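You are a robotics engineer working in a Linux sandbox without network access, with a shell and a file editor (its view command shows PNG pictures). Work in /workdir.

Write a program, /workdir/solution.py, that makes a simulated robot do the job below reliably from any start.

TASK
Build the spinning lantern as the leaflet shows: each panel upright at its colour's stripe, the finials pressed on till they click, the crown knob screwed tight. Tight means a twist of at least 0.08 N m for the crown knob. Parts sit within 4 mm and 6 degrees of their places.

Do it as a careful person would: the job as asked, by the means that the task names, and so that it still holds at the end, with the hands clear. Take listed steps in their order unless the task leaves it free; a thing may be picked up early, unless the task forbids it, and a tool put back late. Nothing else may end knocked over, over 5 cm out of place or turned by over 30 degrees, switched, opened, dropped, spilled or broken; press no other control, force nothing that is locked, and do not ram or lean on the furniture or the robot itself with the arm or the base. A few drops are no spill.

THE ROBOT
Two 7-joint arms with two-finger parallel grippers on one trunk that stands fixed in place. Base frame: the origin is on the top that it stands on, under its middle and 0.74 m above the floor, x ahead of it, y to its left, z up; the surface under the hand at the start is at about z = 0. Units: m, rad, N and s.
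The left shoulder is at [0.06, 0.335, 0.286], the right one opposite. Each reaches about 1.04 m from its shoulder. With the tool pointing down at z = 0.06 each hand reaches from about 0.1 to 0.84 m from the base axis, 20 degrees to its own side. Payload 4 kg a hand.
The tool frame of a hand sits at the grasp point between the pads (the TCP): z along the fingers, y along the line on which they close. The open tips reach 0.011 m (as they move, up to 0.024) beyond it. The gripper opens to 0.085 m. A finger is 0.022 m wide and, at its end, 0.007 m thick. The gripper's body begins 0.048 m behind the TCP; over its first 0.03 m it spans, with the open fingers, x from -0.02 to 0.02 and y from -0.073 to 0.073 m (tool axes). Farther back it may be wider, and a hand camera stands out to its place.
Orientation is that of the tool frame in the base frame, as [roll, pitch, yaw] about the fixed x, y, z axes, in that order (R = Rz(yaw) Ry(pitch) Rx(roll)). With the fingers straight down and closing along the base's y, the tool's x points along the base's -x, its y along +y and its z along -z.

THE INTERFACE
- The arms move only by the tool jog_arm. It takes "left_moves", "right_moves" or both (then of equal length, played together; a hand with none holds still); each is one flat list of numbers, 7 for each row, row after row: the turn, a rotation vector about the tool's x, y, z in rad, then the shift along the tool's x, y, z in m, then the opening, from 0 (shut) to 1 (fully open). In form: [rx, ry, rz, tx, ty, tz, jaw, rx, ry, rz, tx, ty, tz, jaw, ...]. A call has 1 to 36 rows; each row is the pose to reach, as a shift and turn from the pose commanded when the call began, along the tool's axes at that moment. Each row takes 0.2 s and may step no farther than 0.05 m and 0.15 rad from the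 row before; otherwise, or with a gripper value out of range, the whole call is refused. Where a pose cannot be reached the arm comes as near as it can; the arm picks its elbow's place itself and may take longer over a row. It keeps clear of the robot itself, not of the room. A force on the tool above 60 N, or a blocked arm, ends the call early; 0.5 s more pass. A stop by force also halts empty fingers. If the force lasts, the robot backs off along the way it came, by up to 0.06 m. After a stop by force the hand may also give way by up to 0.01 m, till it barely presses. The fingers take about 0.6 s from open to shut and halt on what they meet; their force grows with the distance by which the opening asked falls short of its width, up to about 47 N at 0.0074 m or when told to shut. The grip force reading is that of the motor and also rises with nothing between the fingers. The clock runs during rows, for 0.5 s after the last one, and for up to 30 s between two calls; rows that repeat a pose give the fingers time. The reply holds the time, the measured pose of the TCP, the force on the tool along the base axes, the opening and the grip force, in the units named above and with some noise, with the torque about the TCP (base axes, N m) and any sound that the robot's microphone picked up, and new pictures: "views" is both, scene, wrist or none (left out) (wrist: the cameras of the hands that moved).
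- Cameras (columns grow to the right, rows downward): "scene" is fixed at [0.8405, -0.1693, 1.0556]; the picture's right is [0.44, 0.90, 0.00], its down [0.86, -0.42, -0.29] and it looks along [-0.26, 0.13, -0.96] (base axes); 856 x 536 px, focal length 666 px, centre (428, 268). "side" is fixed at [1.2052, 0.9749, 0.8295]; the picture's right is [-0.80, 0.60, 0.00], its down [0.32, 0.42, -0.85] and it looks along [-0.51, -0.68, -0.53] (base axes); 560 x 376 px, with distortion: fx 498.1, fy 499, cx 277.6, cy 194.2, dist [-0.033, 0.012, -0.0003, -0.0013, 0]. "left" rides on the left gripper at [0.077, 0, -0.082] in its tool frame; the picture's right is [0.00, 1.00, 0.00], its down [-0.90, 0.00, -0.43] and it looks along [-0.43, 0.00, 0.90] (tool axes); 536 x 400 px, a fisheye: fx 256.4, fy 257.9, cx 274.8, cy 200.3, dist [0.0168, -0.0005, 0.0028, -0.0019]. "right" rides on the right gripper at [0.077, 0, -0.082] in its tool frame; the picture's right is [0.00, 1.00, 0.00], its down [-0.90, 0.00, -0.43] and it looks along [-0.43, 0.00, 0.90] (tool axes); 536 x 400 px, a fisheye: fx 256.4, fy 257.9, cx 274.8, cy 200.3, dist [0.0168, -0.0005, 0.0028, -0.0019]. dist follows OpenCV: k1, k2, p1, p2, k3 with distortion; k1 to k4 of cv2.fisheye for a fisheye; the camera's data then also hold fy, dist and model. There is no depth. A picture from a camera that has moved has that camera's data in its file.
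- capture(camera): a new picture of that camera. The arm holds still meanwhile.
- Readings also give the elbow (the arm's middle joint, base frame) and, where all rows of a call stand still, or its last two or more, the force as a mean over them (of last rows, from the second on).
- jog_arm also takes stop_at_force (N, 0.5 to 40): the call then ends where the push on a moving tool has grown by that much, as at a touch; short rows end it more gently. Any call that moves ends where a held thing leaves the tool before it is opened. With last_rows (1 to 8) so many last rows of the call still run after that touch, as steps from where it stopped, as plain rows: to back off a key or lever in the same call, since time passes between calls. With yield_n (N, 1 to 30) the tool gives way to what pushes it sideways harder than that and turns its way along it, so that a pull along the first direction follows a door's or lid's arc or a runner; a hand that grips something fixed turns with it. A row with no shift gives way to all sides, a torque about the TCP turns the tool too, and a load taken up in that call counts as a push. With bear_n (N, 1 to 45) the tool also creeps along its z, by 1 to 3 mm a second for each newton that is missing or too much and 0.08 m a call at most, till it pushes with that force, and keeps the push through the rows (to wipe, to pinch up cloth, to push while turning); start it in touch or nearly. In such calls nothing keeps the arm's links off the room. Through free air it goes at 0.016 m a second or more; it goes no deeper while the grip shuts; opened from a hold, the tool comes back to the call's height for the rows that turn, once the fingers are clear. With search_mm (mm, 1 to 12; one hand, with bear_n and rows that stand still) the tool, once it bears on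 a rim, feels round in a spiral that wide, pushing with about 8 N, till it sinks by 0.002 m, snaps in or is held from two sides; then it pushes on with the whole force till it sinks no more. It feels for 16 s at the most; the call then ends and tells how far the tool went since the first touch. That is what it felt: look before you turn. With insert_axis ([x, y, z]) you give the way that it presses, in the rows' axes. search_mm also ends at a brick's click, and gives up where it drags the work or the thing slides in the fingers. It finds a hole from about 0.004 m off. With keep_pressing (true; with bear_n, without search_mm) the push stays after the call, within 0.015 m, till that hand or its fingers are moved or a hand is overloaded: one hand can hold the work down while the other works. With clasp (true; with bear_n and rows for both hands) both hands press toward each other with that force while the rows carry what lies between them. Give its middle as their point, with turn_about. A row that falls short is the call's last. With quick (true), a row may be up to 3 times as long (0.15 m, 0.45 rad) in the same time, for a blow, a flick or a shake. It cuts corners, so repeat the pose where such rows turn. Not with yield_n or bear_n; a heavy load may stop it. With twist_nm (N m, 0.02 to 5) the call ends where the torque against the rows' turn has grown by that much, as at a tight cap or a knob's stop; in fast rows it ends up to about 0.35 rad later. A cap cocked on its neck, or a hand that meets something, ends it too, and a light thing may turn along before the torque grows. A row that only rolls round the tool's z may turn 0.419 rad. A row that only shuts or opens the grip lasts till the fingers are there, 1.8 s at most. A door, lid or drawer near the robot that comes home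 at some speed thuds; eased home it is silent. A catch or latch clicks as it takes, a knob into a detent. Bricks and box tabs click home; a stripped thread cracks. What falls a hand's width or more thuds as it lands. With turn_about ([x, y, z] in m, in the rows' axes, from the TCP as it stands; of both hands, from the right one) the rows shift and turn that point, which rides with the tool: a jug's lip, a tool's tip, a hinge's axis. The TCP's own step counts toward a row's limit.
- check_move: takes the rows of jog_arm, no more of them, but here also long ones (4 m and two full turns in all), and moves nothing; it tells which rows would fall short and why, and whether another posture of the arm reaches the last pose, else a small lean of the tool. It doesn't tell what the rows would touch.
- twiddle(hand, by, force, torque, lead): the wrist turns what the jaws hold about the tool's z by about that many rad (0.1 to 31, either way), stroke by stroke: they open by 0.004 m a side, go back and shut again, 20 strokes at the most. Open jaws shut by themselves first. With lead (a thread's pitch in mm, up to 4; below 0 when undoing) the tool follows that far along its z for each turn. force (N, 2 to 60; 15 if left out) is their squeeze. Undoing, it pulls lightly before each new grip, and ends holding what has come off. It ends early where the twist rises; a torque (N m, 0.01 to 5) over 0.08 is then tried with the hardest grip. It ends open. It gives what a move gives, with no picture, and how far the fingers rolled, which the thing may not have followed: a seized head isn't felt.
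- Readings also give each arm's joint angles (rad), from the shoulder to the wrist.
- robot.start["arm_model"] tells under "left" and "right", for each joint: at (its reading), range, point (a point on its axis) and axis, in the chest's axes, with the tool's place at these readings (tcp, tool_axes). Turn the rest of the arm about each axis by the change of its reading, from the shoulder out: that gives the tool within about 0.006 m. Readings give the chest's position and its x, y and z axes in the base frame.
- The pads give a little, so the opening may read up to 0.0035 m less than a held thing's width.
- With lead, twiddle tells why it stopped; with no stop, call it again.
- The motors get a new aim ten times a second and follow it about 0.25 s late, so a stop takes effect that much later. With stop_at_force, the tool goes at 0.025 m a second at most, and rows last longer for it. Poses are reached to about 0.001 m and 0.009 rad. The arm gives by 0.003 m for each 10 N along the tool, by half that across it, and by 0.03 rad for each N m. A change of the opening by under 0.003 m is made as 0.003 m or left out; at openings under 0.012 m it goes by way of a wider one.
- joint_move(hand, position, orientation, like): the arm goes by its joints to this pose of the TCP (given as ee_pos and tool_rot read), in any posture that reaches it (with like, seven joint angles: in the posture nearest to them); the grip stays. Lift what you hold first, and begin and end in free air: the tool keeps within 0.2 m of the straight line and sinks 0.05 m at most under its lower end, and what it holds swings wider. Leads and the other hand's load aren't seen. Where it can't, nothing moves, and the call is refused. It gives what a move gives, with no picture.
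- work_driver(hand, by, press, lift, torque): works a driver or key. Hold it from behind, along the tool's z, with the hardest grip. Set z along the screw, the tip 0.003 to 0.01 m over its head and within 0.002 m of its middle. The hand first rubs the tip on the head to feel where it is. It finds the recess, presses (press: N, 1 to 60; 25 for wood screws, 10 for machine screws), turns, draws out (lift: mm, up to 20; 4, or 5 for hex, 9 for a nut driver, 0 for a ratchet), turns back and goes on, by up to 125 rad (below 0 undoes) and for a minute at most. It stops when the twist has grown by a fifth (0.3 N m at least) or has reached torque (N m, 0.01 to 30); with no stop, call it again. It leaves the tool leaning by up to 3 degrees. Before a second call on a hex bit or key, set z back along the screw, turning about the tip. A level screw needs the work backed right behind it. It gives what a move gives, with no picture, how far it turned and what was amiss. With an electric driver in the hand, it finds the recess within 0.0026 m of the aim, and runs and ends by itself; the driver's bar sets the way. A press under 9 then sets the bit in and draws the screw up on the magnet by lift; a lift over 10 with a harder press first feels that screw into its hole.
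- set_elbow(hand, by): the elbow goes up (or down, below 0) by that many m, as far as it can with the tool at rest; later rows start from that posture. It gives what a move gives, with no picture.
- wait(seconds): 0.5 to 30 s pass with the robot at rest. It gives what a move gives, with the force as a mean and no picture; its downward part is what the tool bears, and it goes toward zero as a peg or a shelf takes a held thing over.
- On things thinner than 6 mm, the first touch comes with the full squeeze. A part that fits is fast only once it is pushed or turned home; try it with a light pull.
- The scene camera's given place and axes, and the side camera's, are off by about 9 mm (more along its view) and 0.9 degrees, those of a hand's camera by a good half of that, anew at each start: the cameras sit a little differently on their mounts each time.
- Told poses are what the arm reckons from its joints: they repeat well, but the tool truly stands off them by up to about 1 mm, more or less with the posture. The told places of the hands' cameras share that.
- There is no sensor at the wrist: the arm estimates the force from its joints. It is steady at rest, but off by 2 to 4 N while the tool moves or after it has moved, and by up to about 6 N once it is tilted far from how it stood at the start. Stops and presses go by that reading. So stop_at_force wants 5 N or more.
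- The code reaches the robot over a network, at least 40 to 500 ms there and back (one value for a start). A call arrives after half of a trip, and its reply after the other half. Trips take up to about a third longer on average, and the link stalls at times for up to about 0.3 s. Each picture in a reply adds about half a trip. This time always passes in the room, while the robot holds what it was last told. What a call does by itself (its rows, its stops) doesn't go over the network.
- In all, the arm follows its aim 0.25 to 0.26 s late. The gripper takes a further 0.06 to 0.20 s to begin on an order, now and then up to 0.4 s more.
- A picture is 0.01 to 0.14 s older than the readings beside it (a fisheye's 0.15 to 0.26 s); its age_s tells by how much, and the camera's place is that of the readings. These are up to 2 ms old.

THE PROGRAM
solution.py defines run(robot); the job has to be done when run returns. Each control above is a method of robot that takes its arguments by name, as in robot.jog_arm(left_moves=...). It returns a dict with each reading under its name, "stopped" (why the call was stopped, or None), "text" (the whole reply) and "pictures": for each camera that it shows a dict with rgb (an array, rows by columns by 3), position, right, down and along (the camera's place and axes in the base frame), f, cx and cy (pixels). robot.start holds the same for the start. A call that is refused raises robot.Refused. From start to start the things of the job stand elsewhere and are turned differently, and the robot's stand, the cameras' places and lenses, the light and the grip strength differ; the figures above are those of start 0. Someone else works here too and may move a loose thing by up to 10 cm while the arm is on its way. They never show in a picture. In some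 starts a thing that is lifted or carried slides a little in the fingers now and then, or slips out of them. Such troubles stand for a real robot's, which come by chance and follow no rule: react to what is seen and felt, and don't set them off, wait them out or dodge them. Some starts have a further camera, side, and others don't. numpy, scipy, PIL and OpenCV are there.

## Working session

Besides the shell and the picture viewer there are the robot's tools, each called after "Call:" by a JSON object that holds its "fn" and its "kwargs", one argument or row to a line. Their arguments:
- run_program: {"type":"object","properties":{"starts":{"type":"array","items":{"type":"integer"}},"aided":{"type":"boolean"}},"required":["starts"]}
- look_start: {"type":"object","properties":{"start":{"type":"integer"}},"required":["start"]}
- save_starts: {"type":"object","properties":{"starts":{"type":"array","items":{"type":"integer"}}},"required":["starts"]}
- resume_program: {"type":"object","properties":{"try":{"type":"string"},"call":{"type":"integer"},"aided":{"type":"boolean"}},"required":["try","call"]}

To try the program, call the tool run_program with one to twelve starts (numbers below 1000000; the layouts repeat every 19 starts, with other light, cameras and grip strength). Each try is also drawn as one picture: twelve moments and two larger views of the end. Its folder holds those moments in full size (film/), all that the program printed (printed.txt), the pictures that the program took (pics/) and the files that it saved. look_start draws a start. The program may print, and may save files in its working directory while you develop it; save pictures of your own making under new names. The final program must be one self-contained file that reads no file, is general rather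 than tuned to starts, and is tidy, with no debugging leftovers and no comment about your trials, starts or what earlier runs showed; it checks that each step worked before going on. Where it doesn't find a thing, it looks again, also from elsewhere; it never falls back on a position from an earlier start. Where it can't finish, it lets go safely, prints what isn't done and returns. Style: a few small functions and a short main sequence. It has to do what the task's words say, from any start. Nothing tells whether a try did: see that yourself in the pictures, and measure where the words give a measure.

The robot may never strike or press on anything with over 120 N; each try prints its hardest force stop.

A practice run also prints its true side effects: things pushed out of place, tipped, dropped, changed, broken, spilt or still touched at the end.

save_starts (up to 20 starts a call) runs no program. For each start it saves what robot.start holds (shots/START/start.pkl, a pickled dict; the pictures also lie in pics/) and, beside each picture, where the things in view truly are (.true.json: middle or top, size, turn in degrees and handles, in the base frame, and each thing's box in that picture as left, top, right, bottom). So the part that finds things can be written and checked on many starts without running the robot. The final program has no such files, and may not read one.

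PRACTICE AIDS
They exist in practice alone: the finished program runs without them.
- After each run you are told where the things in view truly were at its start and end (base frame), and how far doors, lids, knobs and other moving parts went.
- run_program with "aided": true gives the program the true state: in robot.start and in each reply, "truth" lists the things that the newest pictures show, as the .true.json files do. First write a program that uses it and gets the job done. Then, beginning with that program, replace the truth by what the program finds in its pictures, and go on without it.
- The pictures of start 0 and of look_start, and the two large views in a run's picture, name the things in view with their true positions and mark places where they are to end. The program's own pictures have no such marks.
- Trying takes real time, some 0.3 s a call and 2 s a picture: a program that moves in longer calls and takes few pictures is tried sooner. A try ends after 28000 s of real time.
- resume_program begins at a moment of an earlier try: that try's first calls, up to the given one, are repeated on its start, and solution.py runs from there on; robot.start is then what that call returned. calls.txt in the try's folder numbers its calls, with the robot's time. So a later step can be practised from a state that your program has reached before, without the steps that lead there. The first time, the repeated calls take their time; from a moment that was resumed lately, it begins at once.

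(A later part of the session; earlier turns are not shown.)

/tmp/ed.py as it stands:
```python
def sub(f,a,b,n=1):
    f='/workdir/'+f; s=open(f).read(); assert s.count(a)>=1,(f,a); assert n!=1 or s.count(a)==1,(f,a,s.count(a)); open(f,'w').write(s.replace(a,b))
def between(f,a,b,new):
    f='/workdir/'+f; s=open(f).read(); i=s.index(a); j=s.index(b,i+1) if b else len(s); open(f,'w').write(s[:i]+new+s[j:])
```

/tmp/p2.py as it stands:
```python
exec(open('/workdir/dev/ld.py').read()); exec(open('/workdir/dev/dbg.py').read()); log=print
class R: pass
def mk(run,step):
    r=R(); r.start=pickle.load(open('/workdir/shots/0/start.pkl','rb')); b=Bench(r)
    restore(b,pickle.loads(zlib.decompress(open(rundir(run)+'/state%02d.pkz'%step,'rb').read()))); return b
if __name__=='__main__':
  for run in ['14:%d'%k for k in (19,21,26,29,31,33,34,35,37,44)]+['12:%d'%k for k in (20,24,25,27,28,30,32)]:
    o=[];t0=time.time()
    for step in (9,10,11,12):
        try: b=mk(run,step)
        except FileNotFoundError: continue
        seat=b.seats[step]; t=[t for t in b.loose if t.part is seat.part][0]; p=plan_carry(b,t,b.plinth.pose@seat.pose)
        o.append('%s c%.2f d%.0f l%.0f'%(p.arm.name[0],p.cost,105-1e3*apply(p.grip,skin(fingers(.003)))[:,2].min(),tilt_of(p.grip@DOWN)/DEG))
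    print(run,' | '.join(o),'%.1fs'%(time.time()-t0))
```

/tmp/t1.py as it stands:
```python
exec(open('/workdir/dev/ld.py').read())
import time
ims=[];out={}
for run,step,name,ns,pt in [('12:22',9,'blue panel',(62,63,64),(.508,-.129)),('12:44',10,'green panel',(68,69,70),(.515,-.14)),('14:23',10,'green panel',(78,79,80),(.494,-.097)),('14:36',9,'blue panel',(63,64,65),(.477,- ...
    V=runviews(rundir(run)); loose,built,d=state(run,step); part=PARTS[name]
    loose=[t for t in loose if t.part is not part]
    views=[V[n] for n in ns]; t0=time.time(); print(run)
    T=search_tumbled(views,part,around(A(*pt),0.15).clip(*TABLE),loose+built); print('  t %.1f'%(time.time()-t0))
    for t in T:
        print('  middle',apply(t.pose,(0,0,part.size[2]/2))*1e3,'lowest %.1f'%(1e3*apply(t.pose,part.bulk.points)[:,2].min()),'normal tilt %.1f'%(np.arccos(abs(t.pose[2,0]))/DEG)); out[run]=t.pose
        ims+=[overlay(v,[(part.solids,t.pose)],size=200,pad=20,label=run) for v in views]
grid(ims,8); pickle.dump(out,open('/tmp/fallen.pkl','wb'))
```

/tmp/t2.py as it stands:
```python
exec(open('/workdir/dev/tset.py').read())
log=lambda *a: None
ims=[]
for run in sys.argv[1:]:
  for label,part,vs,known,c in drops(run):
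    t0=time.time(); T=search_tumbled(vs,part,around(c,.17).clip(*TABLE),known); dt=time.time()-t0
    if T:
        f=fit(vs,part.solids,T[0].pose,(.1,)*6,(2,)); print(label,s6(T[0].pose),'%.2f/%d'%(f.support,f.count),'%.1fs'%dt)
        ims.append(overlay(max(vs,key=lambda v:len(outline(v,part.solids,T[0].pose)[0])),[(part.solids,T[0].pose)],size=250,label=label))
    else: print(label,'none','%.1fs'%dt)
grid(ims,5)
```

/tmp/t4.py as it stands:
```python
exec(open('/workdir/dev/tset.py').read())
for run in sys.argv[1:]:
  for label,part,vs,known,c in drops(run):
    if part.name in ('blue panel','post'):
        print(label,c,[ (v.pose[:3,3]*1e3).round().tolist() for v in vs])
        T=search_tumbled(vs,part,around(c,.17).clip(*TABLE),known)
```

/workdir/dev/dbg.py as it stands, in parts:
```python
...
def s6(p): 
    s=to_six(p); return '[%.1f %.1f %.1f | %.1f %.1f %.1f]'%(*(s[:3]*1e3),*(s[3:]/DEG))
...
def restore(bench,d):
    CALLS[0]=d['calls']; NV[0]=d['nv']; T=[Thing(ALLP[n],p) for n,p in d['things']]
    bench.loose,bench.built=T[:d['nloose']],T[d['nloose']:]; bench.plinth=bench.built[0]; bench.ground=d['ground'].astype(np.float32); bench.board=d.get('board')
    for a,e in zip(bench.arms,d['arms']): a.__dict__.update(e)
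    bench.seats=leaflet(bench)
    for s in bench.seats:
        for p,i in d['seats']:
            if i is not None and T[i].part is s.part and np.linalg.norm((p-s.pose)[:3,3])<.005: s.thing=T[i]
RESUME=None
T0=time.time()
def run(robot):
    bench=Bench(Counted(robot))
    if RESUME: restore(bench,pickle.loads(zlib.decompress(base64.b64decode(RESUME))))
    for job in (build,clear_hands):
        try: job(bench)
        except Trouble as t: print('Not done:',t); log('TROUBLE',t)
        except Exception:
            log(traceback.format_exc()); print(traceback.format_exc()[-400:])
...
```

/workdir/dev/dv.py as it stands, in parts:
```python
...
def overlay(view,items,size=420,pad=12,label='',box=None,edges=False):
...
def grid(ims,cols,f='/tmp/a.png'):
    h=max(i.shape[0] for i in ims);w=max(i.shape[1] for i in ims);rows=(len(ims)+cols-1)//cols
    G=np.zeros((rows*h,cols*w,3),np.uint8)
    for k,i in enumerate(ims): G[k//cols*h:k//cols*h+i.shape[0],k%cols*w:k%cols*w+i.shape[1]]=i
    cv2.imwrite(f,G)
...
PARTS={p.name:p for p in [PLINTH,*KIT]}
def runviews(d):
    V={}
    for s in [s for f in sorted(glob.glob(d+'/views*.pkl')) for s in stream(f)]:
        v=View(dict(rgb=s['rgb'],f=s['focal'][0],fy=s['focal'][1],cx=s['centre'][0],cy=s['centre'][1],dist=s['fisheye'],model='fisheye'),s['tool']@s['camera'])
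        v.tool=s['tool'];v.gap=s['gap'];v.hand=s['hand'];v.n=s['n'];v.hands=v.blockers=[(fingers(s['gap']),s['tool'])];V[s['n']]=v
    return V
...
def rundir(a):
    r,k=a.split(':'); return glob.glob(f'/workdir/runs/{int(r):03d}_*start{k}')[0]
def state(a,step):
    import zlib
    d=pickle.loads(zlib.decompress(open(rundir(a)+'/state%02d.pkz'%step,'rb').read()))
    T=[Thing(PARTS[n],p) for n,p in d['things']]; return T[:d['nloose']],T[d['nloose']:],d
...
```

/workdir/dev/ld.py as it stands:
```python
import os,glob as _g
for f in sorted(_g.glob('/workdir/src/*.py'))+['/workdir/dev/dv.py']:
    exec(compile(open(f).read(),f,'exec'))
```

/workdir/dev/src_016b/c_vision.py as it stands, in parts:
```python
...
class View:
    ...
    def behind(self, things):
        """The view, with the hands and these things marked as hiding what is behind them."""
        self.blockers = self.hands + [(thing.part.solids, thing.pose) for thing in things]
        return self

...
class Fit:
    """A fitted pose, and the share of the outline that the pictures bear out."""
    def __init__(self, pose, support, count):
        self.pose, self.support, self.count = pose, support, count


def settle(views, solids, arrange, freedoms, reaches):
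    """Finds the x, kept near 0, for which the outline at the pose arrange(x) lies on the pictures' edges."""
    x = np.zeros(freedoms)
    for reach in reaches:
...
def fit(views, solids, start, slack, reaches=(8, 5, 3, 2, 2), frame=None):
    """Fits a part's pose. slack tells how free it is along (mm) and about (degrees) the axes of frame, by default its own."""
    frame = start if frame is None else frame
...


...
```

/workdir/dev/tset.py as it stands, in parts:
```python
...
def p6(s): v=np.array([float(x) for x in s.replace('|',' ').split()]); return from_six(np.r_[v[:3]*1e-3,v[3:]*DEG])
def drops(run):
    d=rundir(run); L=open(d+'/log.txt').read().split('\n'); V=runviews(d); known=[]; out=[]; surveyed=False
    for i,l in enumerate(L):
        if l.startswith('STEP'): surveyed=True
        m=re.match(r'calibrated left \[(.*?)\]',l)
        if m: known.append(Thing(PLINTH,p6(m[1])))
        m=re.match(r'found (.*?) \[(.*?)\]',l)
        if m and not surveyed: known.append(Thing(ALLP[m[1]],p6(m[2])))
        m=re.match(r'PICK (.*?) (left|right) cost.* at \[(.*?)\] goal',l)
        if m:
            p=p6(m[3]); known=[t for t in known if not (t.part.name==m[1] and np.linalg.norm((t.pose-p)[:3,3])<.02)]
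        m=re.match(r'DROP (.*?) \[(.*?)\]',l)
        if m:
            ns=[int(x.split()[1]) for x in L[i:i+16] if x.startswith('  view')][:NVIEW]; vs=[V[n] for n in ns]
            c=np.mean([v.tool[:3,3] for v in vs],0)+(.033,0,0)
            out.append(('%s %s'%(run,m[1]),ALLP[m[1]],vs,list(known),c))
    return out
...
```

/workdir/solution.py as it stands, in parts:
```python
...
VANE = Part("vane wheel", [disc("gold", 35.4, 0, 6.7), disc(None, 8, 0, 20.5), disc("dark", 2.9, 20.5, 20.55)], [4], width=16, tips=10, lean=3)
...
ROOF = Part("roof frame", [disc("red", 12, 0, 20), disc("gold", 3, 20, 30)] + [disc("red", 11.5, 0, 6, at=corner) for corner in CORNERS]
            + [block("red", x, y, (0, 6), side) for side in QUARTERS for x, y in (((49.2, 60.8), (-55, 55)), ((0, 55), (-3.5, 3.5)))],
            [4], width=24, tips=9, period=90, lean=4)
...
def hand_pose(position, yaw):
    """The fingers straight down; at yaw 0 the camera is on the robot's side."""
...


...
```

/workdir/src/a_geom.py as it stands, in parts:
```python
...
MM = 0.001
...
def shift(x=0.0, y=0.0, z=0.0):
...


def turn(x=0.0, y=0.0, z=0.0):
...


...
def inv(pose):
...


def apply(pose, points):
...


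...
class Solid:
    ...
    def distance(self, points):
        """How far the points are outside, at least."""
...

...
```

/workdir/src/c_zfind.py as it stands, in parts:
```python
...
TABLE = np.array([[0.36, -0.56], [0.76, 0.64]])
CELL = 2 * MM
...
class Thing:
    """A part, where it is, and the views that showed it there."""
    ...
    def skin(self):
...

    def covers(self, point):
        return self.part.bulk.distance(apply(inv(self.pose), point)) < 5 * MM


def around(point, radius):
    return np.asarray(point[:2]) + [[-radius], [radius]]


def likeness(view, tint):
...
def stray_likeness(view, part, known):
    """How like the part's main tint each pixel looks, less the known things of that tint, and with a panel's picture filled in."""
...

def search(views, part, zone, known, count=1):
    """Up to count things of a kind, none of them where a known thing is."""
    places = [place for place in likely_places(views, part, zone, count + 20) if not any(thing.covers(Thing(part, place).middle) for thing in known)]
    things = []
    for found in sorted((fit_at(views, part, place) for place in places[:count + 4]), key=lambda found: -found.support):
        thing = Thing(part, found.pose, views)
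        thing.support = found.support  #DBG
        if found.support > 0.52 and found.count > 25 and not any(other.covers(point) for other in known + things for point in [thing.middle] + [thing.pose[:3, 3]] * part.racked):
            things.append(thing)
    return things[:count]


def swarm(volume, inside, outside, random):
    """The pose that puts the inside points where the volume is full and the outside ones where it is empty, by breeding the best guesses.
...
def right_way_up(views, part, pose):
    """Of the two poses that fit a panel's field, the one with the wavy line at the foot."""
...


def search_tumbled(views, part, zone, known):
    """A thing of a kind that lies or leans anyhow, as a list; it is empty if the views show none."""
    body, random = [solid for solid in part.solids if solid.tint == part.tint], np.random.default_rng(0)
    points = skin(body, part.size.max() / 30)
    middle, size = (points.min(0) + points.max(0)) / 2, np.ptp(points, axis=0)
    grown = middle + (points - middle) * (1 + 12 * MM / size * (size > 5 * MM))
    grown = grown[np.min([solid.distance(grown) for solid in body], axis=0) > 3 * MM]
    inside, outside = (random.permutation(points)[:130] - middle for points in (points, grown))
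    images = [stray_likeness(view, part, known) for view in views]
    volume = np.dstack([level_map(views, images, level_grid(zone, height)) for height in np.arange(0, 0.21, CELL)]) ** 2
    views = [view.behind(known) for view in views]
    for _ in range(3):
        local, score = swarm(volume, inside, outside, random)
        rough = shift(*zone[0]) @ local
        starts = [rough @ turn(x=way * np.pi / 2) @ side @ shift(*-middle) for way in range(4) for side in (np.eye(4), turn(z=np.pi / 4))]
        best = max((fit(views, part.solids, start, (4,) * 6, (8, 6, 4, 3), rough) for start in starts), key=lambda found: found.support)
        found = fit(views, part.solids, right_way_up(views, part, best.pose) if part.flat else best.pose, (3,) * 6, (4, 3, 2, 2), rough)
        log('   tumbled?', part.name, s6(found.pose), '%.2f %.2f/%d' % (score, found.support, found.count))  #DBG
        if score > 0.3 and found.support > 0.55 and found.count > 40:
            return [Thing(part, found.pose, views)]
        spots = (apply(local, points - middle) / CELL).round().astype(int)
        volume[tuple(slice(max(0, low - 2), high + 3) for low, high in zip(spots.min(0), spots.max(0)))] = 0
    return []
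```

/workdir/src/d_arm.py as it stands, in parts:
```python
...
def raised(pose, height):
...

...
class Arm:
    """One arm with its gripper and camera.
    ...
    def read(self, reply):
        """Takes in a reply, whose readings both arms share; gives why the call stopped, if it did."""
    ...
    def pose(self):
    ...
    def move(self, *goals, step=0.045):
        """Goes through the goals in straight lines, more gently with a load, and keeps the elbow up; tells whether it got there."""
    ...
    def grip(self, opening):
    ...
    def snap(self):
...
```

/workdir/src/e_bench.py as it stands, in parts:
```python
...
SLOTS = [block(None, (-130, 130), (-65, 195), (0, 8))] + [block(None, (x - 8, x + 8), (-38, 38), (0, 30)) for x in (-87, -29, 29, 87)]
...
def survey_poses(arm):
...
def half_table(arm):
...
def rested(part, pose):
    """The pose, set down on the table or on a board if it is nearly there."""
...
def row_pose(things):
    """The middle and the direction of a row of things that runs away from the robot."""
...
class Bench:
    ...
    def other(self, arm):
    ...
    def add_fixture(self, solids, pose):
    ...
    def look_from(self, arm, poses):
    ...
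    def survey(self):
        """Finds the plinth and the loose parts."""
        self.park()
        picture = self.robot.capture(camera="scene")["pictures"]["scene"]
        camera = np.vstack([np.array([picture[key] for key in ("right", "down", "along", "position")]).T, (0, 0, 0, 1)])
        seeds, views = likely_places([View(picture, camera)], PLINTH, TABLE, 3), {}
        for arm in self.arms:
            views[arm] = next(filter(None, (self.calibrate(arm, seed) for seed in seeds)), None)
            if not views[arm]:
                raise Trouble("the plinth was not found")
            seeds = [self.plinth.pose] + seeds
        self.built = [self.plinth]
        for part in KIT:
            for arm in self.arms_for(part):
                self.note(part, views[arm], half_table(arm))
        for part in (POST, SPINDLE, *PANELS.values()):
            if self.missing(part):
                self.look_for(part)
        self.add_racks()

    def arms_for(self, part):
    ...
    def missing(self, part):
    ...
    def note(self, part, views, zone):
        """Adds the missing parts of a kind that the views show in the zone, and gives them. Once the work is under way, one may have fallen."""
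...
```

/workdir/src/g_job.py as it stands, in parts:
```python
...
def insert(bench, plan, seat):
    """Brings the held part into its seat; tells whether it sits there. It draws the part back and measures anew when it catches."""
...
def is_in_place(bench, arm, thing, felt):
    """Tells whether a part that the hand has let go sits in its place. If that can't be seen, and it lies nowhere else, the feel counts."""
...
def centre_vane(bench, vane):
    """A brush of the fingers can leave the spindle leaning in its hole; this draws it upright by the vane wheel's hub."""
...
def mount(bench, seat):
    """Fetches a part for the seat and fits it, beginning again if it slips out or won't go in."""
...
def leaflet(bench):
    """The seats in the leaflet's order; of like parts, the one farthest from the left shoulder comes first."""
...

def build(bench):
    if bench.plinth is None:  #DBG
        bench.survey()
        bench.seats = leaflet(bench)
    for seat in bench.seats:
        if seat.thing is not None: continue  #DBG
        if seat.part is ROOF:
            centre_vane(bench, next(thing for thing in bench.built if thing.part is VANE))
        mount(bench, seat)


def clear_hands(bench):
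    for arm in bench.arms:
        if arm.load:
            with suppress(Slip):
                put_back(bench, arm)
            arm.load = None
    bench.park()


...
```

```bash
cd /workdir; cat > /tmp/t5.py <<'E'
exec(open('/workdir/dev/tset.py').read())
label,part,vs,known,c=drops('17:0')[0]
vs=[v.behind([]) for v in vs]
p0=p6('577.5 -85.7 15.8 | 45.2 60.2 -73.6'); mid=apply(p0,(0,0,.053)); print(mid,p0[:3,0])
rng=np.random.default_rng(0); R=[]
t0=time.time()
for k in range(80):
    s=shift(*(mid+(0,0,rng.uniform(-.02,.04))))@turn(*rng.normal(size=2)*.4,0)@turn(z=np.pi/2*(k%4))@shift(*-mid)@p0
    R.append(fit(vs,part.solids,s,(10,)*6,(14,10,7,5,3,2),shift(*mid)))
print(time.time()-t0)
R.sort(key=lambda f:-f.support)
for f in R[:12]: print(s6(f.pose),apply(f.pose,(0,0,.053)),f.pose[:3,0],'%.2f/%d'%(f.support,f.count))
ims=[overlay(v,[(part.solids,p)],size=250) for p in (p0,R[0].pose) for v in vs]
ims+=[cv2.resize(np.dstack([stray_likeness(v,part,known)*255]*3).astype(np.uint8),(250,186)) for v in vs]
grid(ims,3)
E
python3 /tmp/t5.py
```

```text
[ 0.5866 -0.1344  0.0346] [-0.0306 -0.3642 -0.9308]
6.509647846221924
[596.4 -195.3 47.5 | -73.8 65.2 75.5] [ 0.5896 -0.1427  0.0484] [-0.0085  0.0163 -0.9998] 0.83/523
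[596.4 -195.3 47.5 | -73.8 65.3 75.6] [ 0.5896 -0.1427  0.0484] [-0.0107  0.0156 -0.9998] 0.83/526
[596.4 -195.3 47.5 | -73.8 65.3 75.5] [ 0.5895 -0.1427  0.0484] [-0.0098  0.0158 -0.9998] 0.83/526
[596.4 -195.3 47.4 | -73.8 65.2 75.5] [ 0.5895 -0.1427  0.0483] [-0.0091  0.016  -0.9998] 0.83/526
[596.4 -195.3 47.4 | -73.8 65.2 75.5] [ 0.5895 -0.1427  0.0483] [-0.009   0.0164 -0.9998] 0.83/526
[596.4 -195.3 47.4 | -73.8 65.2 75.5] [ 0.5895 -0.1427  0.0483] [-0.0086  0.0161 -0.9998] 0.83/526
[596.4 -195.3 47.4 | -73.8 65.2 75.5] [ 0.5895 -0.1427  0.0483] [-0.0085  0.0161 -0.9998] 0.83/526
[596.4 -195.3 47.4 | -73.8 65.3 75.5] [ 0.5895 -0.1427  0.0483] [-0.0099  0.0155 -0.9998] 0.83/526
[596.4 -195.3 47.5 | -73.8 65.3 75.6] [ 0.5896 -0.1427  0.0484] [-0.0114  0.0155 -0.9998] 0.83/526
[582.7 -90.3 49.2 | 63.9 73.3 -63.9] [ 0.5896 -0.1428  0.0488] [-0.0083  0.0073 -0.9999] 0.79/612
[583.2 -90.8 55.6 | 76.9 95.9 -57.8] [ 0.5874 -0.139   0.0341] [-0.1666  0.3894 -0.9059] 0.53/497
[581.4 -85.0 39.7 | 58.5 68.3 -66.8] [ 0.5886 -0.1372  0.0457] [-0.0002 -0.1147 -0.9934] 0.51/603
```

View /tmp/a.png

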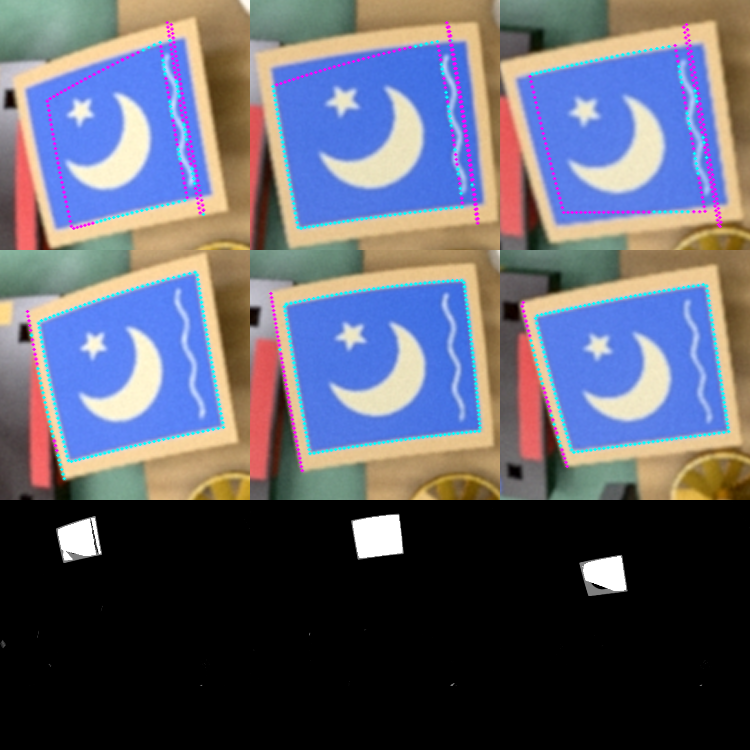

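```bash
cd /workdir; grep -H "^SLIP\|not sighted\|grab failed" runs/0{10,12,14,16}_*/log.txt | sed 's/runs\///; s/\/log.txt//' | cut -c1-100 | awk '{print}' | head -70
```

```text
012_start20:  ! not sighted
012_start21:  ! not sighted
012_start21:SLIP finial [603.5 120.2 198.0 | -175.5 39.1 -0.1]
012_start21:  ! not sighted
012_start21:  ! not sighted
012_start21:  ! not sighted
012_start21:  ! not sighted
012_start22:SLIP blue panel [508.0 -129.2 292.1 | -157.3 -86.9 -0.1]
012_start25:  ! not sighted
012_start28:  ! not sighted
012_start29:  ! not sighted
012_start30:  ! grab failed
012_start30:  ! not sighted
012_start30:  ! not sighted
012_start44:SLIP green panel [515.2 -139.7 292.5 | 165.1 69.1 0.4]
014_start23:SLIP green panel [494.3 -97.0 183.0 | -178.3 22.5 -0.5]
014_start26:  ! grab failed
014_start29:  ! not sighted
014_start31:  ! not sighted
014_start36:  ! grab failed
014_start36:  ! grab failed
014_start36:  ! not sighted
014_start37:  ! not sighted
014_start37:SLIP crown knob [528.1 194.8 91.3 | -178.4 23.9 -0.0]
014_start44:  ! not sighted
016_start46:SLIP red panel [520.7 -16.2 159.1 | -168.5 -51.7 -14.8]
016_start46:  ! not sighted
016_start46:  ! not sighted
016_start46:  ! not sighted
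016_start46:  ! grab failed
016_start46:  ! grab failed
016_start46:  ! not sighted
016_start46:  ! grab failed
016_start46:  ! grab failed
016_start46:  ! not sighted
016_start47:  ! not sighted
016_start47:  ! not sighted
016_start48:  ! not sighted
016_start49:SLIP finial [625.2 243.4 83.0 | 165.1 67.0 -6.1]
016_start49:  ! not sighted
016_start49:  ! not sighted
016_start49:  ! not sighted
016_start50:  ! not sighted
016_start50:  ! not sighted
016_start50:  ! not sighted
016_start50:  ! grab failed
016_start50:  ! not sighted
016_start50:  ! not sighted
016_start54:  ! not sighted
016_start55:  ! grab failed
016_start55:  ! grab failed
016_start55:  ! grab failed
016_start55:  ! grab failed
016_start55:  ! grab failed
016_start55:  ! grab failed
016_start55:  ! grab failed
016_start55:  ! grab failed
016_start55:  ! grab failed
016_start55:  ! grab failed
016_start58:  ! not sighted
016_start59:SLIP finial [598.0 119.2 170.2 | -176.3 35.4 -0.5]
```

```bash
cd /workdir; cat > /tmp/e2.py <<'E'
exec(open('/tmp/ed.py').read())
between('src/c_zfind.py',"    for _ in range(3):\n        local, score",None,'''    for _ in range(3):
        local, score = swarm(volume, inside, outside, random)
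        rough = shift(*zone[0]) @ local
        starts = [shift(z=random.normal() * 0.1 * size.max()) @ rough @ turn(*random.normal(size=3) * 0.2) @ turn(x=way * np.pi / 2) @ shift(*-middle)
                  for way in range(40)]
        best = max((fit(views, part.solids, start, (8,) * 6, (13, 9, 6, 4, 3), rough) for start in starts), key=Fit.merit)
        found = fit(views, part.solids, right_way_up(views, part, best.pose) if part.flat else best.pose, (3,) * 6, (4, 3, 2, 2), rough)
        log('   tumbled?', part.name, s6(found.pose), '%.2f %.2f/%d' % (score, found.support, found.count))  #DBG
        thing = Thing(part, found.pose, views)
        if score > 0.2 and found.merit() > 0.55 and thing.skin[:, 2].min() > -5 * MM and not any(other.contains(thing.middle) for other in known):
            return [thing]
        spots = (apply(local, points - middle) / CELL).round().astype(int)
        volume[tuple(slice(max(0, low - 2), high + 3) for low, high in zip(spots.min(0), spots.max(0)))] = 0
    return []
''')
sub('src/c_vision.py',"""        self.pose, self.support, self.count = pose, support, count
""","""        self.pose, self.support, self.count = pose, support, count

    def merit(self):
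        \"\"\"The support, less what a short outline may get by chance.\"\"\"
        return self.support - 1.2 / np.sqrt(self.count + 1)
""")
sub('src/c_zfind.py',"""< 5 * MM


def around""","""< 5 * MM

    def contains(self, point):
        return any(solid.distance(apply(inv(self.pose), point)) < 0 for solid in self.part.solids)


def around""")
E
python3 /tmp/e2.py; python3 /tmp/t1.py 2>&1 | cut -c1-140;  python3 /tmp/t2.py 17:0 17:3 17:7
```

```text
12:22
   tumbled? blue panel [470.7 -114.2 -0.7 | -27.06 -19.08 -106.85] 0.91 0.94/486
  t 10.1
  middle [478.996 -90.65   45.517] lowest -1.4 normal tilt 61.6
12:44
   tumbled? green panel [520.5 -84.8 9.7 | -70.85 53.34 81.91] 0.90 0.86/471
  t 10.0
  middle [508.828 -34.558  19.399] lowest 5.7 normal tilt 11.1
14:23
   tumbled? green panel [489.5 -113.6 0.7 | -22.03 -31.87 -67.65] 0.71 0.86/530
  t 10.4
  middle [478.7   -84.307  42.957] lowest -0.4 normal tilt 53.6
14:36
   tumbled? blue panel [423.7 -322.8 30.5 | -0.01 90.71 -0.18] 0.91 0.99/308
  t 11.0
  middle [ 476.151 -322.888   29.866] lowest 27.6 normal tilt 0.7
16:46
   tumbled? red panel [508.4 -57.4 8.7 | -70.54 55.92 82.15] 0.80 0.96/260
  t 11.1
  middle [497.586  -6.783  17.434] lowest 6.3 normal tilt 9.6
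17:0 blue panel [596.4 -195.3 47.5 | -73.8 65.2 75.5] 0.83/526 10.7s
17:0 post [594.3 94.0 9.2 | -63.5 77.4 -75.9] 0.95/185 12.3s
17:0 green panel [547.2 -226.5 27.7 | 23.6 87.3 13.7] 0.75/496 10.3s
17:0 spindle none 16.5s
17:3 blue panel none 25.3s
17:3 post [578.7 151.1 45.5 | -103.0 10.5 -14.2] 0.92/217 5.8s
17:3 green panel [471.2 -96.4 16.5 | -39.5 -87.8 -63.5] 0.77/318 7.5s
17:3 spindle none 14.3s
17:7 blue panel none 28.4s
17:7 post [621.9 183.8 7.2 | 15.4 88.0 -11.4] 0.90/205 18.5s
17:7 green panel [479.4 -218.2 36.4 | 132.7 18.3 -93.8] 0.78/298 8.7s
17:7 spindle none 15.7s
```

```bash
cd /workdir; cat > /tmp/t6.py <<'E'
exec(open('/workdir/dev/ld.py').read())
import re
LOG=[]
log=lambda *a: LOG.append(a)
for run in sys.argv[1:]:
    d=rundir(run); V=runviews(d); L=open(d+'/log.txt').read().split('\n'); step=None
    for i,l in enumerate(L):
        if l.startswith('STEP'): step=int(l.split()[1]); name=' '.join(l.split(' call')[0].split()[2:])
        if 'not sighted' in l or l.startswith('SLIP') or 'not confirmed' in l:
            ns=[int(x.split()[1]) for x in L[i:i+30] if x.startswith('  view')][:3]; vs=[V[n] for n in ns]
            if len({v.hand for v in vs})>1: continue
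            loose,built,_=state(run,step); c=np.mean([v.tool[:3,3] for v in vs],0)+(.033,0,0)
            for pn in {name,'finial'}:
                LOG.clear(); T=search_tumbled(vs,PARTS[pn],around(c,.15).clip(*TABLE),loose+built)
                print(run,step,pn,'FOUND' if T else '', ' ; '.join(a[3] for a in LOG), s6(T[0].pose) if T else '',flush=True)
E
(python3 /tmp/t6.py 16:47 16:48 16:49 14:37 14:29 > /tmp/o1.txt 2>&1 &  python3 /tmp/t6.py 16:50 16:54 16:59 14:31 14:44 > /tmp/o2.txt 2>&1; wait); cat /tmp/o1.txt /tmp/o2.txt | cut -c1-170
```

```text
16:47 17 finial FOUND 0.67 0.92/62 [645.8 446.8 6.0 | -1.41 1.48 -90.61]
16:47 18 finial  0.31 0.21/75 ; 0.23 0.64/26 ; 0.24 0.37/87 
16:47 18 crown knob  0.21 0.35/157 ; 0.21 0.22/61 ; 0.19 0.28/115 
16:48 18 finial  0.49 0.50/58 ; 0.35 0.80/17 ; 0.33 0.36/50 
16:48 18 crown knob  0.37 0.46/85 ; 0.35 0.27/122 ; 0.33 0.25/121 
16:49 15 finial FOUND 0.82 0.73/72 [579.8 230.0 10.9 | 67.72 12.09 125.51]
16:49 15 finial  0.71 0.13/48 ; 0.67 0.27/44 ; 0.70 0.26/53 
16:49 15 finial FOUND 0.83 0.80/73 [649.2 226.5 23.1 | 141.70 14.97 4.87]
16:49 15 finial  0.68 0.39/72 ; 0.60 0.42/73 ; 0.55 0.46/76 
14:37 18 finial  0.75 0.35/51 ; 0.70 0.31/67 ; 0.61 0.34/60 
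14:37 18 crown knob  0.62 0.36/100 ; 0.54 0.41/115 ; 0.47 0.31/99 
14:37 18 finial  0.83 0.67/78 ; 0.79 0.41/76 ; 0.72 0.00/0 
14:37 18 crown knob  0.74 0.00/0 ; 0.74 0.65/10 ; 0.71 0.00/0 
14:29 18 finial  0.49 0.47/56 ; 0.38 0.46/65 ; 0.37 0.40/102 
14:29 18 crown knob  0.46 0.40/87 ; 0.31 0.27/121 ; 0.28 0.28/109 
16:50 16 finial  0.82 0.00/0 ; 0.79 0.00/0 ; 0.80 0.00/0 
16:50 17 finial  0.82 0.00/0 ; 0.82 0.00/0 ; 0.80 0.00/0 
16:50 18 finial  0.81 0.41/68 ; 0.76 0.33/50 ; 0.72 0.43/79 
16:50 18 crown knob  0.77 0.48/104 ; 0.72 0.31/158 ; 0.71 0.38/72 
16:50 18 finial  0.81 0.41/61 ; 0.76 0.39/53 ; 0.71 0.44/83 
16:50 18 crown knob  0.75 0.48/90 ; 0.74 0.35/140 ; 0.67 0.34/41 
16:50 18 finial  0.84 0.63/70 ; 0.84 0.46/68 ; 0.82 0.46/53 
16:50 18 crown knob FOUND 0.72 0.50/77 ; 0.67 0.35/135 ; 0.62 0.80/97 [579.1 401.4 5.6 | -0.03 -0.68 124.92]
16:54 16 finial  0.78 0.28/28 ; 0.82 0.25/45 ; 0.78 0.25/54 
16:59 15 finial  0.85 0.43/82 ; 0.85 0.46/61 ; 0.78 0.44/61 
14:31 14 finial FOUND 0.85 0.98/59 [571.8 315.9 21.8 | -95.82 -150.24 1.23]
14:44 12 red panel  0.02 0.13/501 ; 0.01 0.41/56 ; 0.02 0.48/362 
14:44 12 finial  0.56 0.37/39 ; 0.56 0.32/63 ; 0.55 0.36/63 
```

```bash
cd /workdir; grep -n "def note" -A32 src/e_bench.py | head -50; grep -n "merit" src/*.py | cut -c1-140; cat dev/mock.py | head -70; cat /tmp/short.py
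```

```text
216:    def note(self, part, views, zone):
217-        """Adds the missing parts of a kind that the views show in the zone, and gives them. Once the work is under way, one may have fallen."""
218-        known, count = self.loose + self.built, self.missing(part)
219-        things = search(views, part, zone, known, count) if count else []
220-        if count and not things and self.board is not None:
221-            things = search_tumbled(views, part, zone, known)
222-        for thing in things:
223-            log('found', part.name, s6(thing.pose), round(getattr(thing, 'support', 0), 2))  #DBG
224-            thing.pose = rested(part, thing.pose)
225-        self.loose += things
226-        return things
227-
228-    def look_for(self, part, point=None):
229-        """Searches for missing parts of a kind, round a point, if there is one, and then all over the table; gives those it finds."""
230-        things = []
231-        if point is not None:
232-            spots = [np.r_[point[:2] + step, 0.21].clip((0.47, self.arms[0].bound + 0.05, 0), (0.66, 0.5, 1))
233-                     for step in ((-0.06, -0.05), (-0.06, 0.05), (0.02, 0))]
234-            views = self.look_from(self.arms[int(point[1] > self.plinth.pose[1, 3])], [hand_pose(spot, np.pi) for spot in spots])
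235-            things = self.note(part, views, around(point, 0.15).clip(*TABLE))
236-        for arm in self.arms_for(part):
237-            things = things or self.note(part, self.look_from(arm, survey_poses(arm)), half_table(arm))
238-        return things
src/c_vision.py:113:    merit = weight * np.sqrt(np.clip(contrast[:, 2:-2], 0, 0.4)) / (1 + (offsets[5:-5] / reach) ** 2)
src/c_vision.py:114:    best = np.arange(len(pixels)), merit.argmax(1)
src/c_vision.py:125:    def merit(self):
src/c_zfind.py:188:        best = max((fit(views, part.solids, start, (8,) * 6, (13, 9, 6, 4, 3), rough) for start in starts), key=Fit.merit
src/c_zfind.py:192:        if score > 0.2 and found.merit() > 0.55 and thing.skin[:, 2].min() > -5 * MM and not any(other.contains(thing.mid
# kinematic mock for catching Python errors and timing the planners: mock.py rundir step [nsteps]
import os,sys,pickle,time
os.makedirs('/tmp/mock',exist_ok=True); os.system('rm -f /tmp/mock/*')
exec(open('/workdir/dev/ld.py').read())
d=rundir(sys.argv[1]); step=int(sys.argv[2]); n=int(sys.argv[3]) if len(sys.argv)>3 else 99
os.chdir('/tmp/mock'); exec(open('/workdir/dev/dbg.py').read())
class Mock:
    class Refused(Exception): pass
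    def __init__(s):
        s.start=pickle.load(open('/workdir/shots/0/start.pkl','rb')); s.r={k:v for k,v in s.start.items()}; s.r['stopped']=None; s.r['text']=''; s.t=0
    def arm(s,h): return next(a for a in B.arms if a.name==h)
    def put(s,h,p):
        s.r[h+'_ee_pos']=p[:3,3].copy(); s.r[h+'_tool_rot']=Rotation.from_matrix(p[:3,:3]).as_euler('xyz')
    def jog_arm(s,**k):
        h='left' if 'left_moves' in k else 'right'; rows=np.array(k[h+'_moves']).reshape(-1,7); a=s.arm(h)
        assert len(rows)<=36
        P=[np.eye(4)]+[from_six(r[[3,4,5,0,1,2]]) for r in rows]
        for p,q in zip(P,P[1:]):
            e=to_six(inv(p)@q); assert np.linalg.norm(e[:3])<=.0501 and np.linalg.norm(e[3:])<=.1501,e
        p=a.aim@P[-1]; s.r['stopped']=None; s.r['heard']=None
        if 'stop_at_force' in k and a.load: p=raised(p,.007); s.r['stopped']='touch'
        if k.get('stop_at_force',0)>10: s.r['heard']='snap'; p=a.aim; s.r['stopped']='touch'
        s.put(h,p); s.r['time']+=.2*len(rows)+.7
        w=W[0]; op=rows[-1,6]*WIDEST
        s.r[h+'_finger_gap']=max(op,w); s.r[h+'_gripper_force']=30 if op<w else 0
        return dict(s.r)
    def capture(s,camera): return dict(pictures=s.r['pictures'],stopped=None,text='')
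    def twiddle(s,hand,**k):
        s.put(hand,raised(s.arm(hand).aim,-.0057)); return dict(s.r,stopped='torque',**{'fingers rolled':30})
    def set_elbow(s,**k): return dict(s.r,stopped=None)
W=[0]
R=Mock(); B=Bench(Counted(R)); st0=pickle.loads(zlib.decompress(open(d+'/state%02d.pkz'%step,'rb').read()))
for a in st0['arms']: a['bound']=a.get('bound',-0.5)
restore(B,st0)
for a in B.arms: R.put(a.name,a.aim); a.readings.update(R.r)
_fit=fit
def fit(views,solids,start,*a,**k):
    f=_fit(views,solids,start,*a,**k); return Fit(start,.9,200)
_pick=pick
def pick(b,part,goal):
    W[0]=part.width; return _pick(b,part,goal)
_pw=plan_watch
def plan_watch(w,hands,t):
    p=_pw(w,hands,t); print('   watch',w.name,(p[:3,3]*1e3).round(),'strain %.2f room %.0f along %.2f'%(w.strain(p),1e3*min(apart(p,h) for h in hands),abs(unit(p[:2,3]-t[:2])@hands[-1][:2,1])),'wrist y %.2f'%apply(p,(0,0,-WRIST))[1]); return p
def keep(H,v): v.n=0
def note_fit(*a): pass
for seat in [s for s in B.seats if s.thing is None][:n]:
    t0=time.process_time(); t1=R.r['time']; mount(B,seat); print(seat.part.name,'cpu %.1f sim %.0f'%(time.process_time()-t0,R.r['time']-t1))
B.park()
_mount=mount
def mount(bench,seat):
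    if bench.seats.index(seat)>=LAST: raise Trouble('short run')
    _mount(bench,seat)
LAST=2
```

```bash
cd /workdir; cat > /tmp/e3.py <<'E'
exec(open('/tmp/ed.py').read())
between('src/e_bench.py',"    def note(self, part, views, zone):",None,'''    def note(self, finder, part, views, zone):
        """Adds the missing parts of a kind that a finder makes out in the zone, and gives them."""
        count = self.missing(part)
        things = finder(views, part, zone, self.loose + self.built, count) if count else []
        for thing in things:
            log('found', part.name, s6(thing.pose), round(getattr(thing, 'support', 0), 2))  #DBG
            thing.pose = rested(part, thing.pose)
        self.loose += things
        return things

    def look_for(self, part, point=None):
        """Searches for missing parts of a kind, round a point, if there is one, and then all over the table; gives those it finds.

        A part that has left its rack has most likely tumbled; for the others that is thought of last."""
        stations = [(arm, survey_poses(arm), half_table(arm)) for arm in self.arms_for(part)]
        if point is not None:
            spots = [np.r_[point[:2] + step, 0.21].clip((0.47, self.arms[0].bound + 0.05, 0), (0.66, 0.5, 1))
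                     for step in ((-0.06, -0.05), (-0.06, 0.05), (0.02, 0))]
            arm = self.arms[int(point[1] > self.plinth.pose[1, 3])]
            stations.insert(0, (arm, [hand_pose(spot, np.pi) for spot in spots], around(point, 0.17).clip(*TABLE)))
        untried = []
        for arm, poses, zone in stations:
            untried.append((self.look_from(arm, poses), zone))
            things = self.note(search, part, *untried[-1])
            if not things and part.racked and self.board is not None:
                things = self.note(search_tumbled, part, *untried.pop())
            if things:
                return things
        return next(filter(None, (self.note(search_tumbled, part, *looks) for looks in untried if self.board is not None)), [])
''')
sub('src/e_bench.py',"self.note(part, views[arm], half_table(arm))","self.note(search, part, views[arm], half_table(arm))")
sub('src/c_zfind.py',"def search(views, part, zone, known, count=1):","def search(views, part, zone, known, count):")
sub('src/c_zfind.py','''def search_tumbled(views, part, zone, known):
    """A thing of a kind that lies or leans anyhow, as a list; it is empty if the views show none."""''','''def search_tumbled(views, part, zone, known, count):
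    """Up to count things of a kind that lie or lean anyhow, none of them in a known thing."""''')
sub('src/c_zfind.py',"""    views = [view.behind(known) for view in views]
    for _ in range(3):""","""    views, things = [view.behind(known) for view in views], []
    for _ in range(3):""")
sub('src/c_zfind.py',"""other.contains(thing.middle) for other in known):
            return [thing]
""","""other.contains(thing.middle) for other in known + things):
            things.append(thing)
        if len(things) == count:
            break
""")
sub('src/c_zfind.py',"""spots.max(0)))] = 0
    return []""","""spots.max(0)))] = 0
    return things""")
between('src/g_job.py',"def build(bench):","def clear_hands",'''def build(bench):
    bench.survey()
    for seat in leaflet(bench):
        if seat.part is ROOF:
            centre_vane(bench, next(thing for thing in bench.built if thing.part is VANE))
        mount(bench, seat)


''')
s=open('/workdir/dev/dbg.py').read()
s=s.replace("RESUME=None\n","""RESUME=None
def build(bench):
    if bench.plinth is None:
        bench.survey(); bench.seats=leaflet(bench)
    for seat in bench.seats:
        if seat.thing is not None: continue
        if seat.part is ROOF: centre_vane(bench, next(thing for thing in bench.built if thing.part is VANE))
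        mount(bench, seat)
""")
open('/workdir/dev/dbg.py','w').write(s)
for f in ('/tmp/t1.py','/tmp/t2.py','/tmp/t4.py','/tmp/t6.py'):
    s=open(f).read().replace("loose+built)","loose+built,1)").replace("TABLE),known)","TABLE),known,1)"); open(f,'w').write(s)
E
python3 /tmp/e3.py; cat > dev/build.sh <<'E'
#!/bin/bash
# usage: build.sh [extra files appended] ; build.sh final
cd /workdir
if [ "$1" = final ]; then cat src/*.py | grep -v '#DBG$' > solution.py; else cat src/*.py "$@" > solution.py; fi
python3 -m py_compile solution.py && wc -l solution.py
E
python3 dev/mock.py 16:50 0 20 2>&1 | grep -v watch | tail -22; dev/resume.sh runs/012_start22 9; grep -n "^SLIP" -B3 runs/012_start22/log.txt | cut -c1-120
```

```text
tea light cpu 0.7 sim 24
tea light cpu 0.6 sim 23
spindle cpu 1.9 sim 33
drum cpu 1.3 sim 34
vane wheel cpu 1.1 sim 23
post cpu 2.2 sim 33
post cpu 2.2 sim 28
post cpu 2.5 sim 26
post cpu 2.7 sim 26
blue panel cpu 3.4 sim 39
green panel cpu 3.4 sim 36
yellow panel cpu 4.0 sim 40
red panel cpu 4.3 sim 43
roof frame cpu 3.9 sim 34
finial cpu 3.2 sim 36
finial cpu 3.4 sim 34
finial cpu 4.4 sim 60
finial cpu 4.8 sim 78
crown knob cpu 3.4 sim 72
1802 solution.py
STEP 9 blue panel call 185 cpu 50 wall 785
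350-    r #191 play7  t 368.5 p [ 0.4761 -0.3296  0.1578] err [0.6 0.4 -0.1 | -0.1 0.1 0.2] gap 0.0028 31.4 F [-0.4 -0.6
351-    l #192 play10  t 371.2 p [0.449  0.371  0.3404] err [-1.0 -1.0 -0.4 | 0.1 0.1 -0.1] gap 0.029 0.1 F [-0.3  0.4 -
352-    r #193 play35  t 376.8 p [ 0.508  -0.1292  0.2921] err [0.0 -0.0 0.0 | 0.0 0.0 0.0] gap 0.0 30.5 F [ 0.3  1.1 -1
353:SLIP blue panel [508.0 -129.2 292.1 | -157.3 -86.9 -0.1]
```

```bash
cd /workdir; for r in 012_start44 014_start23 016_start46; do grep "^SLIP" -B2 runs/$r/log.txt | grep -v "^  view\|^  fit" | cut -c1-130|head -3; done; grep -n "grab failed" -B4 -A3 runs/014_start36/log.txt | head -12 | cut -c1-140; grep -n "^263\|^ *263" runs/014_start23/calls.txt | head -2 | cut -c1-200; sed -n 1,3p runs/014_start23/calls.txt | cut -c1-200; cat /tmp/p2.py | head -20
```

```text
    r #208 play7  t 460.4 p [ 0.531  -0.2953  0.1589] err [-0.6 -0.1 -1.1 | -0.2 0.0 0.3] gap 0.0027 29.6 F [-0.2  1.9 -2.2] q6 0.
    r #209 play22  t 463.9 p [ 0.5152 -0.1397  0.2925] err [0.0 -0.0 0.0 | -0.0 -0.0 0.0] gap 0.0 28.1 F [ 0.   0.3 -2.9] q6 1.4 q
SLIP green panel [515.2 -139.7 292.5 | 165.1 69.1 0.4]
    r #261 play11  t 568.9 p [ 0.5014 -0.1422  0.1616] err [0.7 -0.0 0.3 | -0.1 -0.1 -0.0] gap 0.0028 41.5 F [ 0.3 -1.1 -2.3] q6 1
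    r #262 play15  t 570.6 p [ 0.4943 -0.097   0.183 ] err [0.0 -0.0 0.0 | 0.0 0.0 -0.0] gap 0.0 37.6 F [-1.6 -1.3 -0.6] q6 1.1 q7
SLIP green panel [494.3 -97.0 183.0 | -178.3 22.5 -0.5]
    r #288 play10  t 569.5 p [ 0.5826 -0.128   0.1592] err [-0.6 -0.1 -0.2 | -0.0 0.1 0.2] gap 0.0029 38.7 F [0.1 1.  0.3] q6 0.9 
    r #289 play8  t 571.5 p [ 0.5207 -0.0162  0.1591] err [0.0 0.0 0.0 | -0.0 -0.0 0.0] gap 0.0 35.2 F [ 0.  -0.3  0.2] q6 0.8 q7 
SLIP red panel [520.7 -16.2 159.1 | -168.5 -51.7 -14.8]
210-    r #132 play2  t 247.2 p [ 0.4485 -0.1422  0.0735] err [-0.0 -0.0 0.4 | 0.2 0.2 -0.1] gap 0.0281 0.2 F [-0.7 -1.7  1.9] q6 0.6 q7 -0.
211-    r #133 play7 {'stop_at_force': 8} t 249.1 p [ 0.4485 -0.1421  0.0427] err [-0.0 0.1 0.3 | 0.2 0.1 -0.1] gap 0.0281 0.0 F [-2.2 -0.6 
212-    r #134 play1  t 250.1 p [ 0.4486 -0.142   0.0431] err [0.1 -0.0 -0.1 | 0.2 0.2 -0.1] gap 0.0148 17.2 F [-2.3 -0.5  0.6] q6 0.5 q7 -0
213-    r #135 play5  t 251.5 p [ 0.4493 -0.1422  0.074 ] err [-0.0 -0.0 0.0 | -0.0 -0.0 -0.0] gap 0.0099 0.0 F [-2.4  1.4 -0.3] q6 0.6 q7 -
214:  ! grab failed
215-    r #136 play1  t 252.5 p [ 0.4491 -0.1423  0.074 ] err [-0.2 0.1 -0.0 | -0.1 -0.0 -0.0] gap 0.0281 0.0 F [-3.1  0.7 -1.7] q6 0.6 q7 -
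216-    r #137 play2  t 253.4 p [ 0.448  -0.1423  0.074 ] err [-0.5 0.1 -0.1 | 0.2 0.2 -0.1] gap 0.0281 0.0 F [-1.1  1.  -0.2] q6 0.6 q7 -0.
217-PICK vane wheel right cost 0.16 grip [0.0 0.0 34.5 | 173.9 46.6 -0.0] at [449.0 -141.8 8.5 | 0.4 -0.8 -6.1] goal [497.5 -2.2 110.9 | 0.0
--
384-    r #225 play2  t 408.9 p [ 0.4725 -0.3022  0.1597] err [-0.2 0.6 -0.5 | -0.2 0.2 -0.0] gap 0.0152 0.2 F [-0.9  0.3 -1.5] q6 0.9 q7 -1
385-    r #226 play10 {'stop_at_force': 8} t 411.5 p [ 0.4735 -0.3026  0.1141] err [0.1 1.0 -0.1 | 0.2 0.1 0.1] gap 0.0152 0.1 F [-2.6  0.  
386-    r #227 play1  t 412.6 p [ 0.4746 -0.3022  0.1143] err [-0.2 -0.1 -0.3 | 0.2 0.1 0.1] gap 0.0027 26.9 F [-1.1 -0.2  0.1] q6 0.7 q7 -1
263:263 571.9 s jog_arm
1 2.6 s jog_arm
2 5.1 s jog_arm
3 7.6 s jog_arm
exec(open('/workdir/dev/ld.py').read()); exec(open('/workdir/dev/dbg.py').read()); log=print
class R: pass
def mk(run,step):
    r=R(); r.start=pickle.load(open('/workdir/shots/0/start.pkl','rb')); b=Bench(r)
    restore(b,pickle.loads(zlib.decompress(open(rundir(run)+'/state%02d.pkz'%step,'rb').read()))); return b
if __name__=='__main__':
  for run in ['14:%d'%k for k in (19,21,26,29,31,33,34,35,37,44)]+['12:%d'%k for k in (20,24,25,27,28,30,32)]:
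    o=[];t0=time.time()
    for step in (9,10,11,12):
        try: b=mk(run,step)
        except FileNotFoundError: continue
        seat=b.seats[step]; t=[t for t in b.loose if t.part is seat.part][0]; p=plan_carry(b,t,b.plinth.pose@seat.pose)
        o.append('%s c%.2f d%.0f l%.0f'%(p.arm.name[0],p.cost,105-1e3*apply(p.grip,skin(fingers(.003)))[:,2].min(),tilt_of(p.grip@DOWN)/DEG))
    print(run,' | '.join(o),'%.1fs'%(time.time()-t0))
```

```bash
cd /workdir; sed -n 387,392p runs/014_start36/log.txt | cut -c1-110; for x in "012_start22 376.8" "012_start44 463.9" "014_start23 570.6" "016_start46 571.5"; do set -- $x; grep -A1 " $2 s" runs/$1/calls.txt | tr '\n' ' '; echo; done; sed -n 228,231p runs/014_start36/calls.txt
cat > dev/x_fall.py <<'E'
# harness: resumes just after a real fall of a panel
_take=Arm.take
def take(self,part,span):
    self.snap(); r=_take(self,part,span); self.snap(); return r
Arm.take=take
def build(bench):
    t=bench.arms[0].readings['time']; name,blob=FALLS[min(FALLS,key=lambda k:abs(k-t))]; log('CASE',name,t)
    restore(bench,pickle.loads(zlib.decompress(base64.b64decode(blob))))
    if bench.board is None:
        bench.board=row_pose([t for t in bench.loose if t.part.flat]); 
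        if sum(t.part.flat for t in bench.loose)==3: bench.board=bench.board@shift(x=-.029)
    bench.add_fixture(SLOTS,bench.board)
    for a in bench.arms: a.aim=a.pose; a.opening=a.gap; a.bound=bench.board[1,3]-.18
    seat=next(s for s in bench.seats if s.thing is None); arm=bench.arms[0]
    bench.loose=[t for t in bench.loose if t.part is not seat.part]
    arm.grip(.015); arm.move(raised(arm.aim,.01))
    is_in_place(bench,arm,Thing(seat.part,bench.plinth.pose@seat.pose),False) or any(t.part is seat.part for t in bench.loose) or bench.look_for(seat.part,arm.pose[:3,3])
    mount(bench,seat); print('mounted')
E
python3 - <<'E'
import base64
C={376.8:('012_start22',9),463.9:('012_start44',10),570.6:('014_start23',10),415:('014_start36',9),571.5:('016_start46',12)}
open('/tmp/falls.py','w').write('FALLS='+repr({t:(r,base64.b64encode(open('/workdir/runs/%s/state%02d.pkz'%(r,s),'rb').read()).decode()) for t,(r,s) in C.items()})+'\n')
E
dev/build.sh dev/dbg.py /tmp/falls.py dev/x_fall.py
```

```text
    r #228 play7  t 414.6 p [ 0.4727 -0.3027  0.1595] err [0.3 0.4 -0.2 | 0.2 0.1 0.1] gap 0.0 25.0 F [-2.6  0
  ! grab failed
    r #229 play1  t 415.8 p [ 0.4727 -0.3027  0.1595] err [0.2 0.3 -0.1 | 0.1 0.1 0.1] gap 0.0148 0.0 F [-2.6 
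    r #230 play2  t 416.8 p [ 0.4726 -0.3027  0.1595] err [0.3 0.5 -0.2 | 0.2 0.1 0.1] gap 0.0148 0.2 F [-2.6 
PICK blue panel right cost 1.37 grip [0.0 22.9 106.0 | 122.0 -122.0 10.7] at [477.6 -325.0 8.0 | 0.2 -1.7 -0.1
    r #231 play4  t 418.3 p [ 0.4739 -0.3026  0.1688] err [0.1 0.6 0.2 | 0.2 0.1 0.1] gap 0.0148 0.1 F [-2.5  
193 376.8 s jog_arm 194 377.8 s jog_arm 
209 463.9 s jog_arm 210 465.6 s jog_arm 
262 570.6 s jog_arm 263 571.9 s jog_arm 
289 571.5 s jog_arm 290 572.7 s jog_arm 
228 414.6 s jog_arm
229 415.8 s jog_arm
230 416.8 s jog_arm
231 418.3 s jog_arm
1820 solution.py
```

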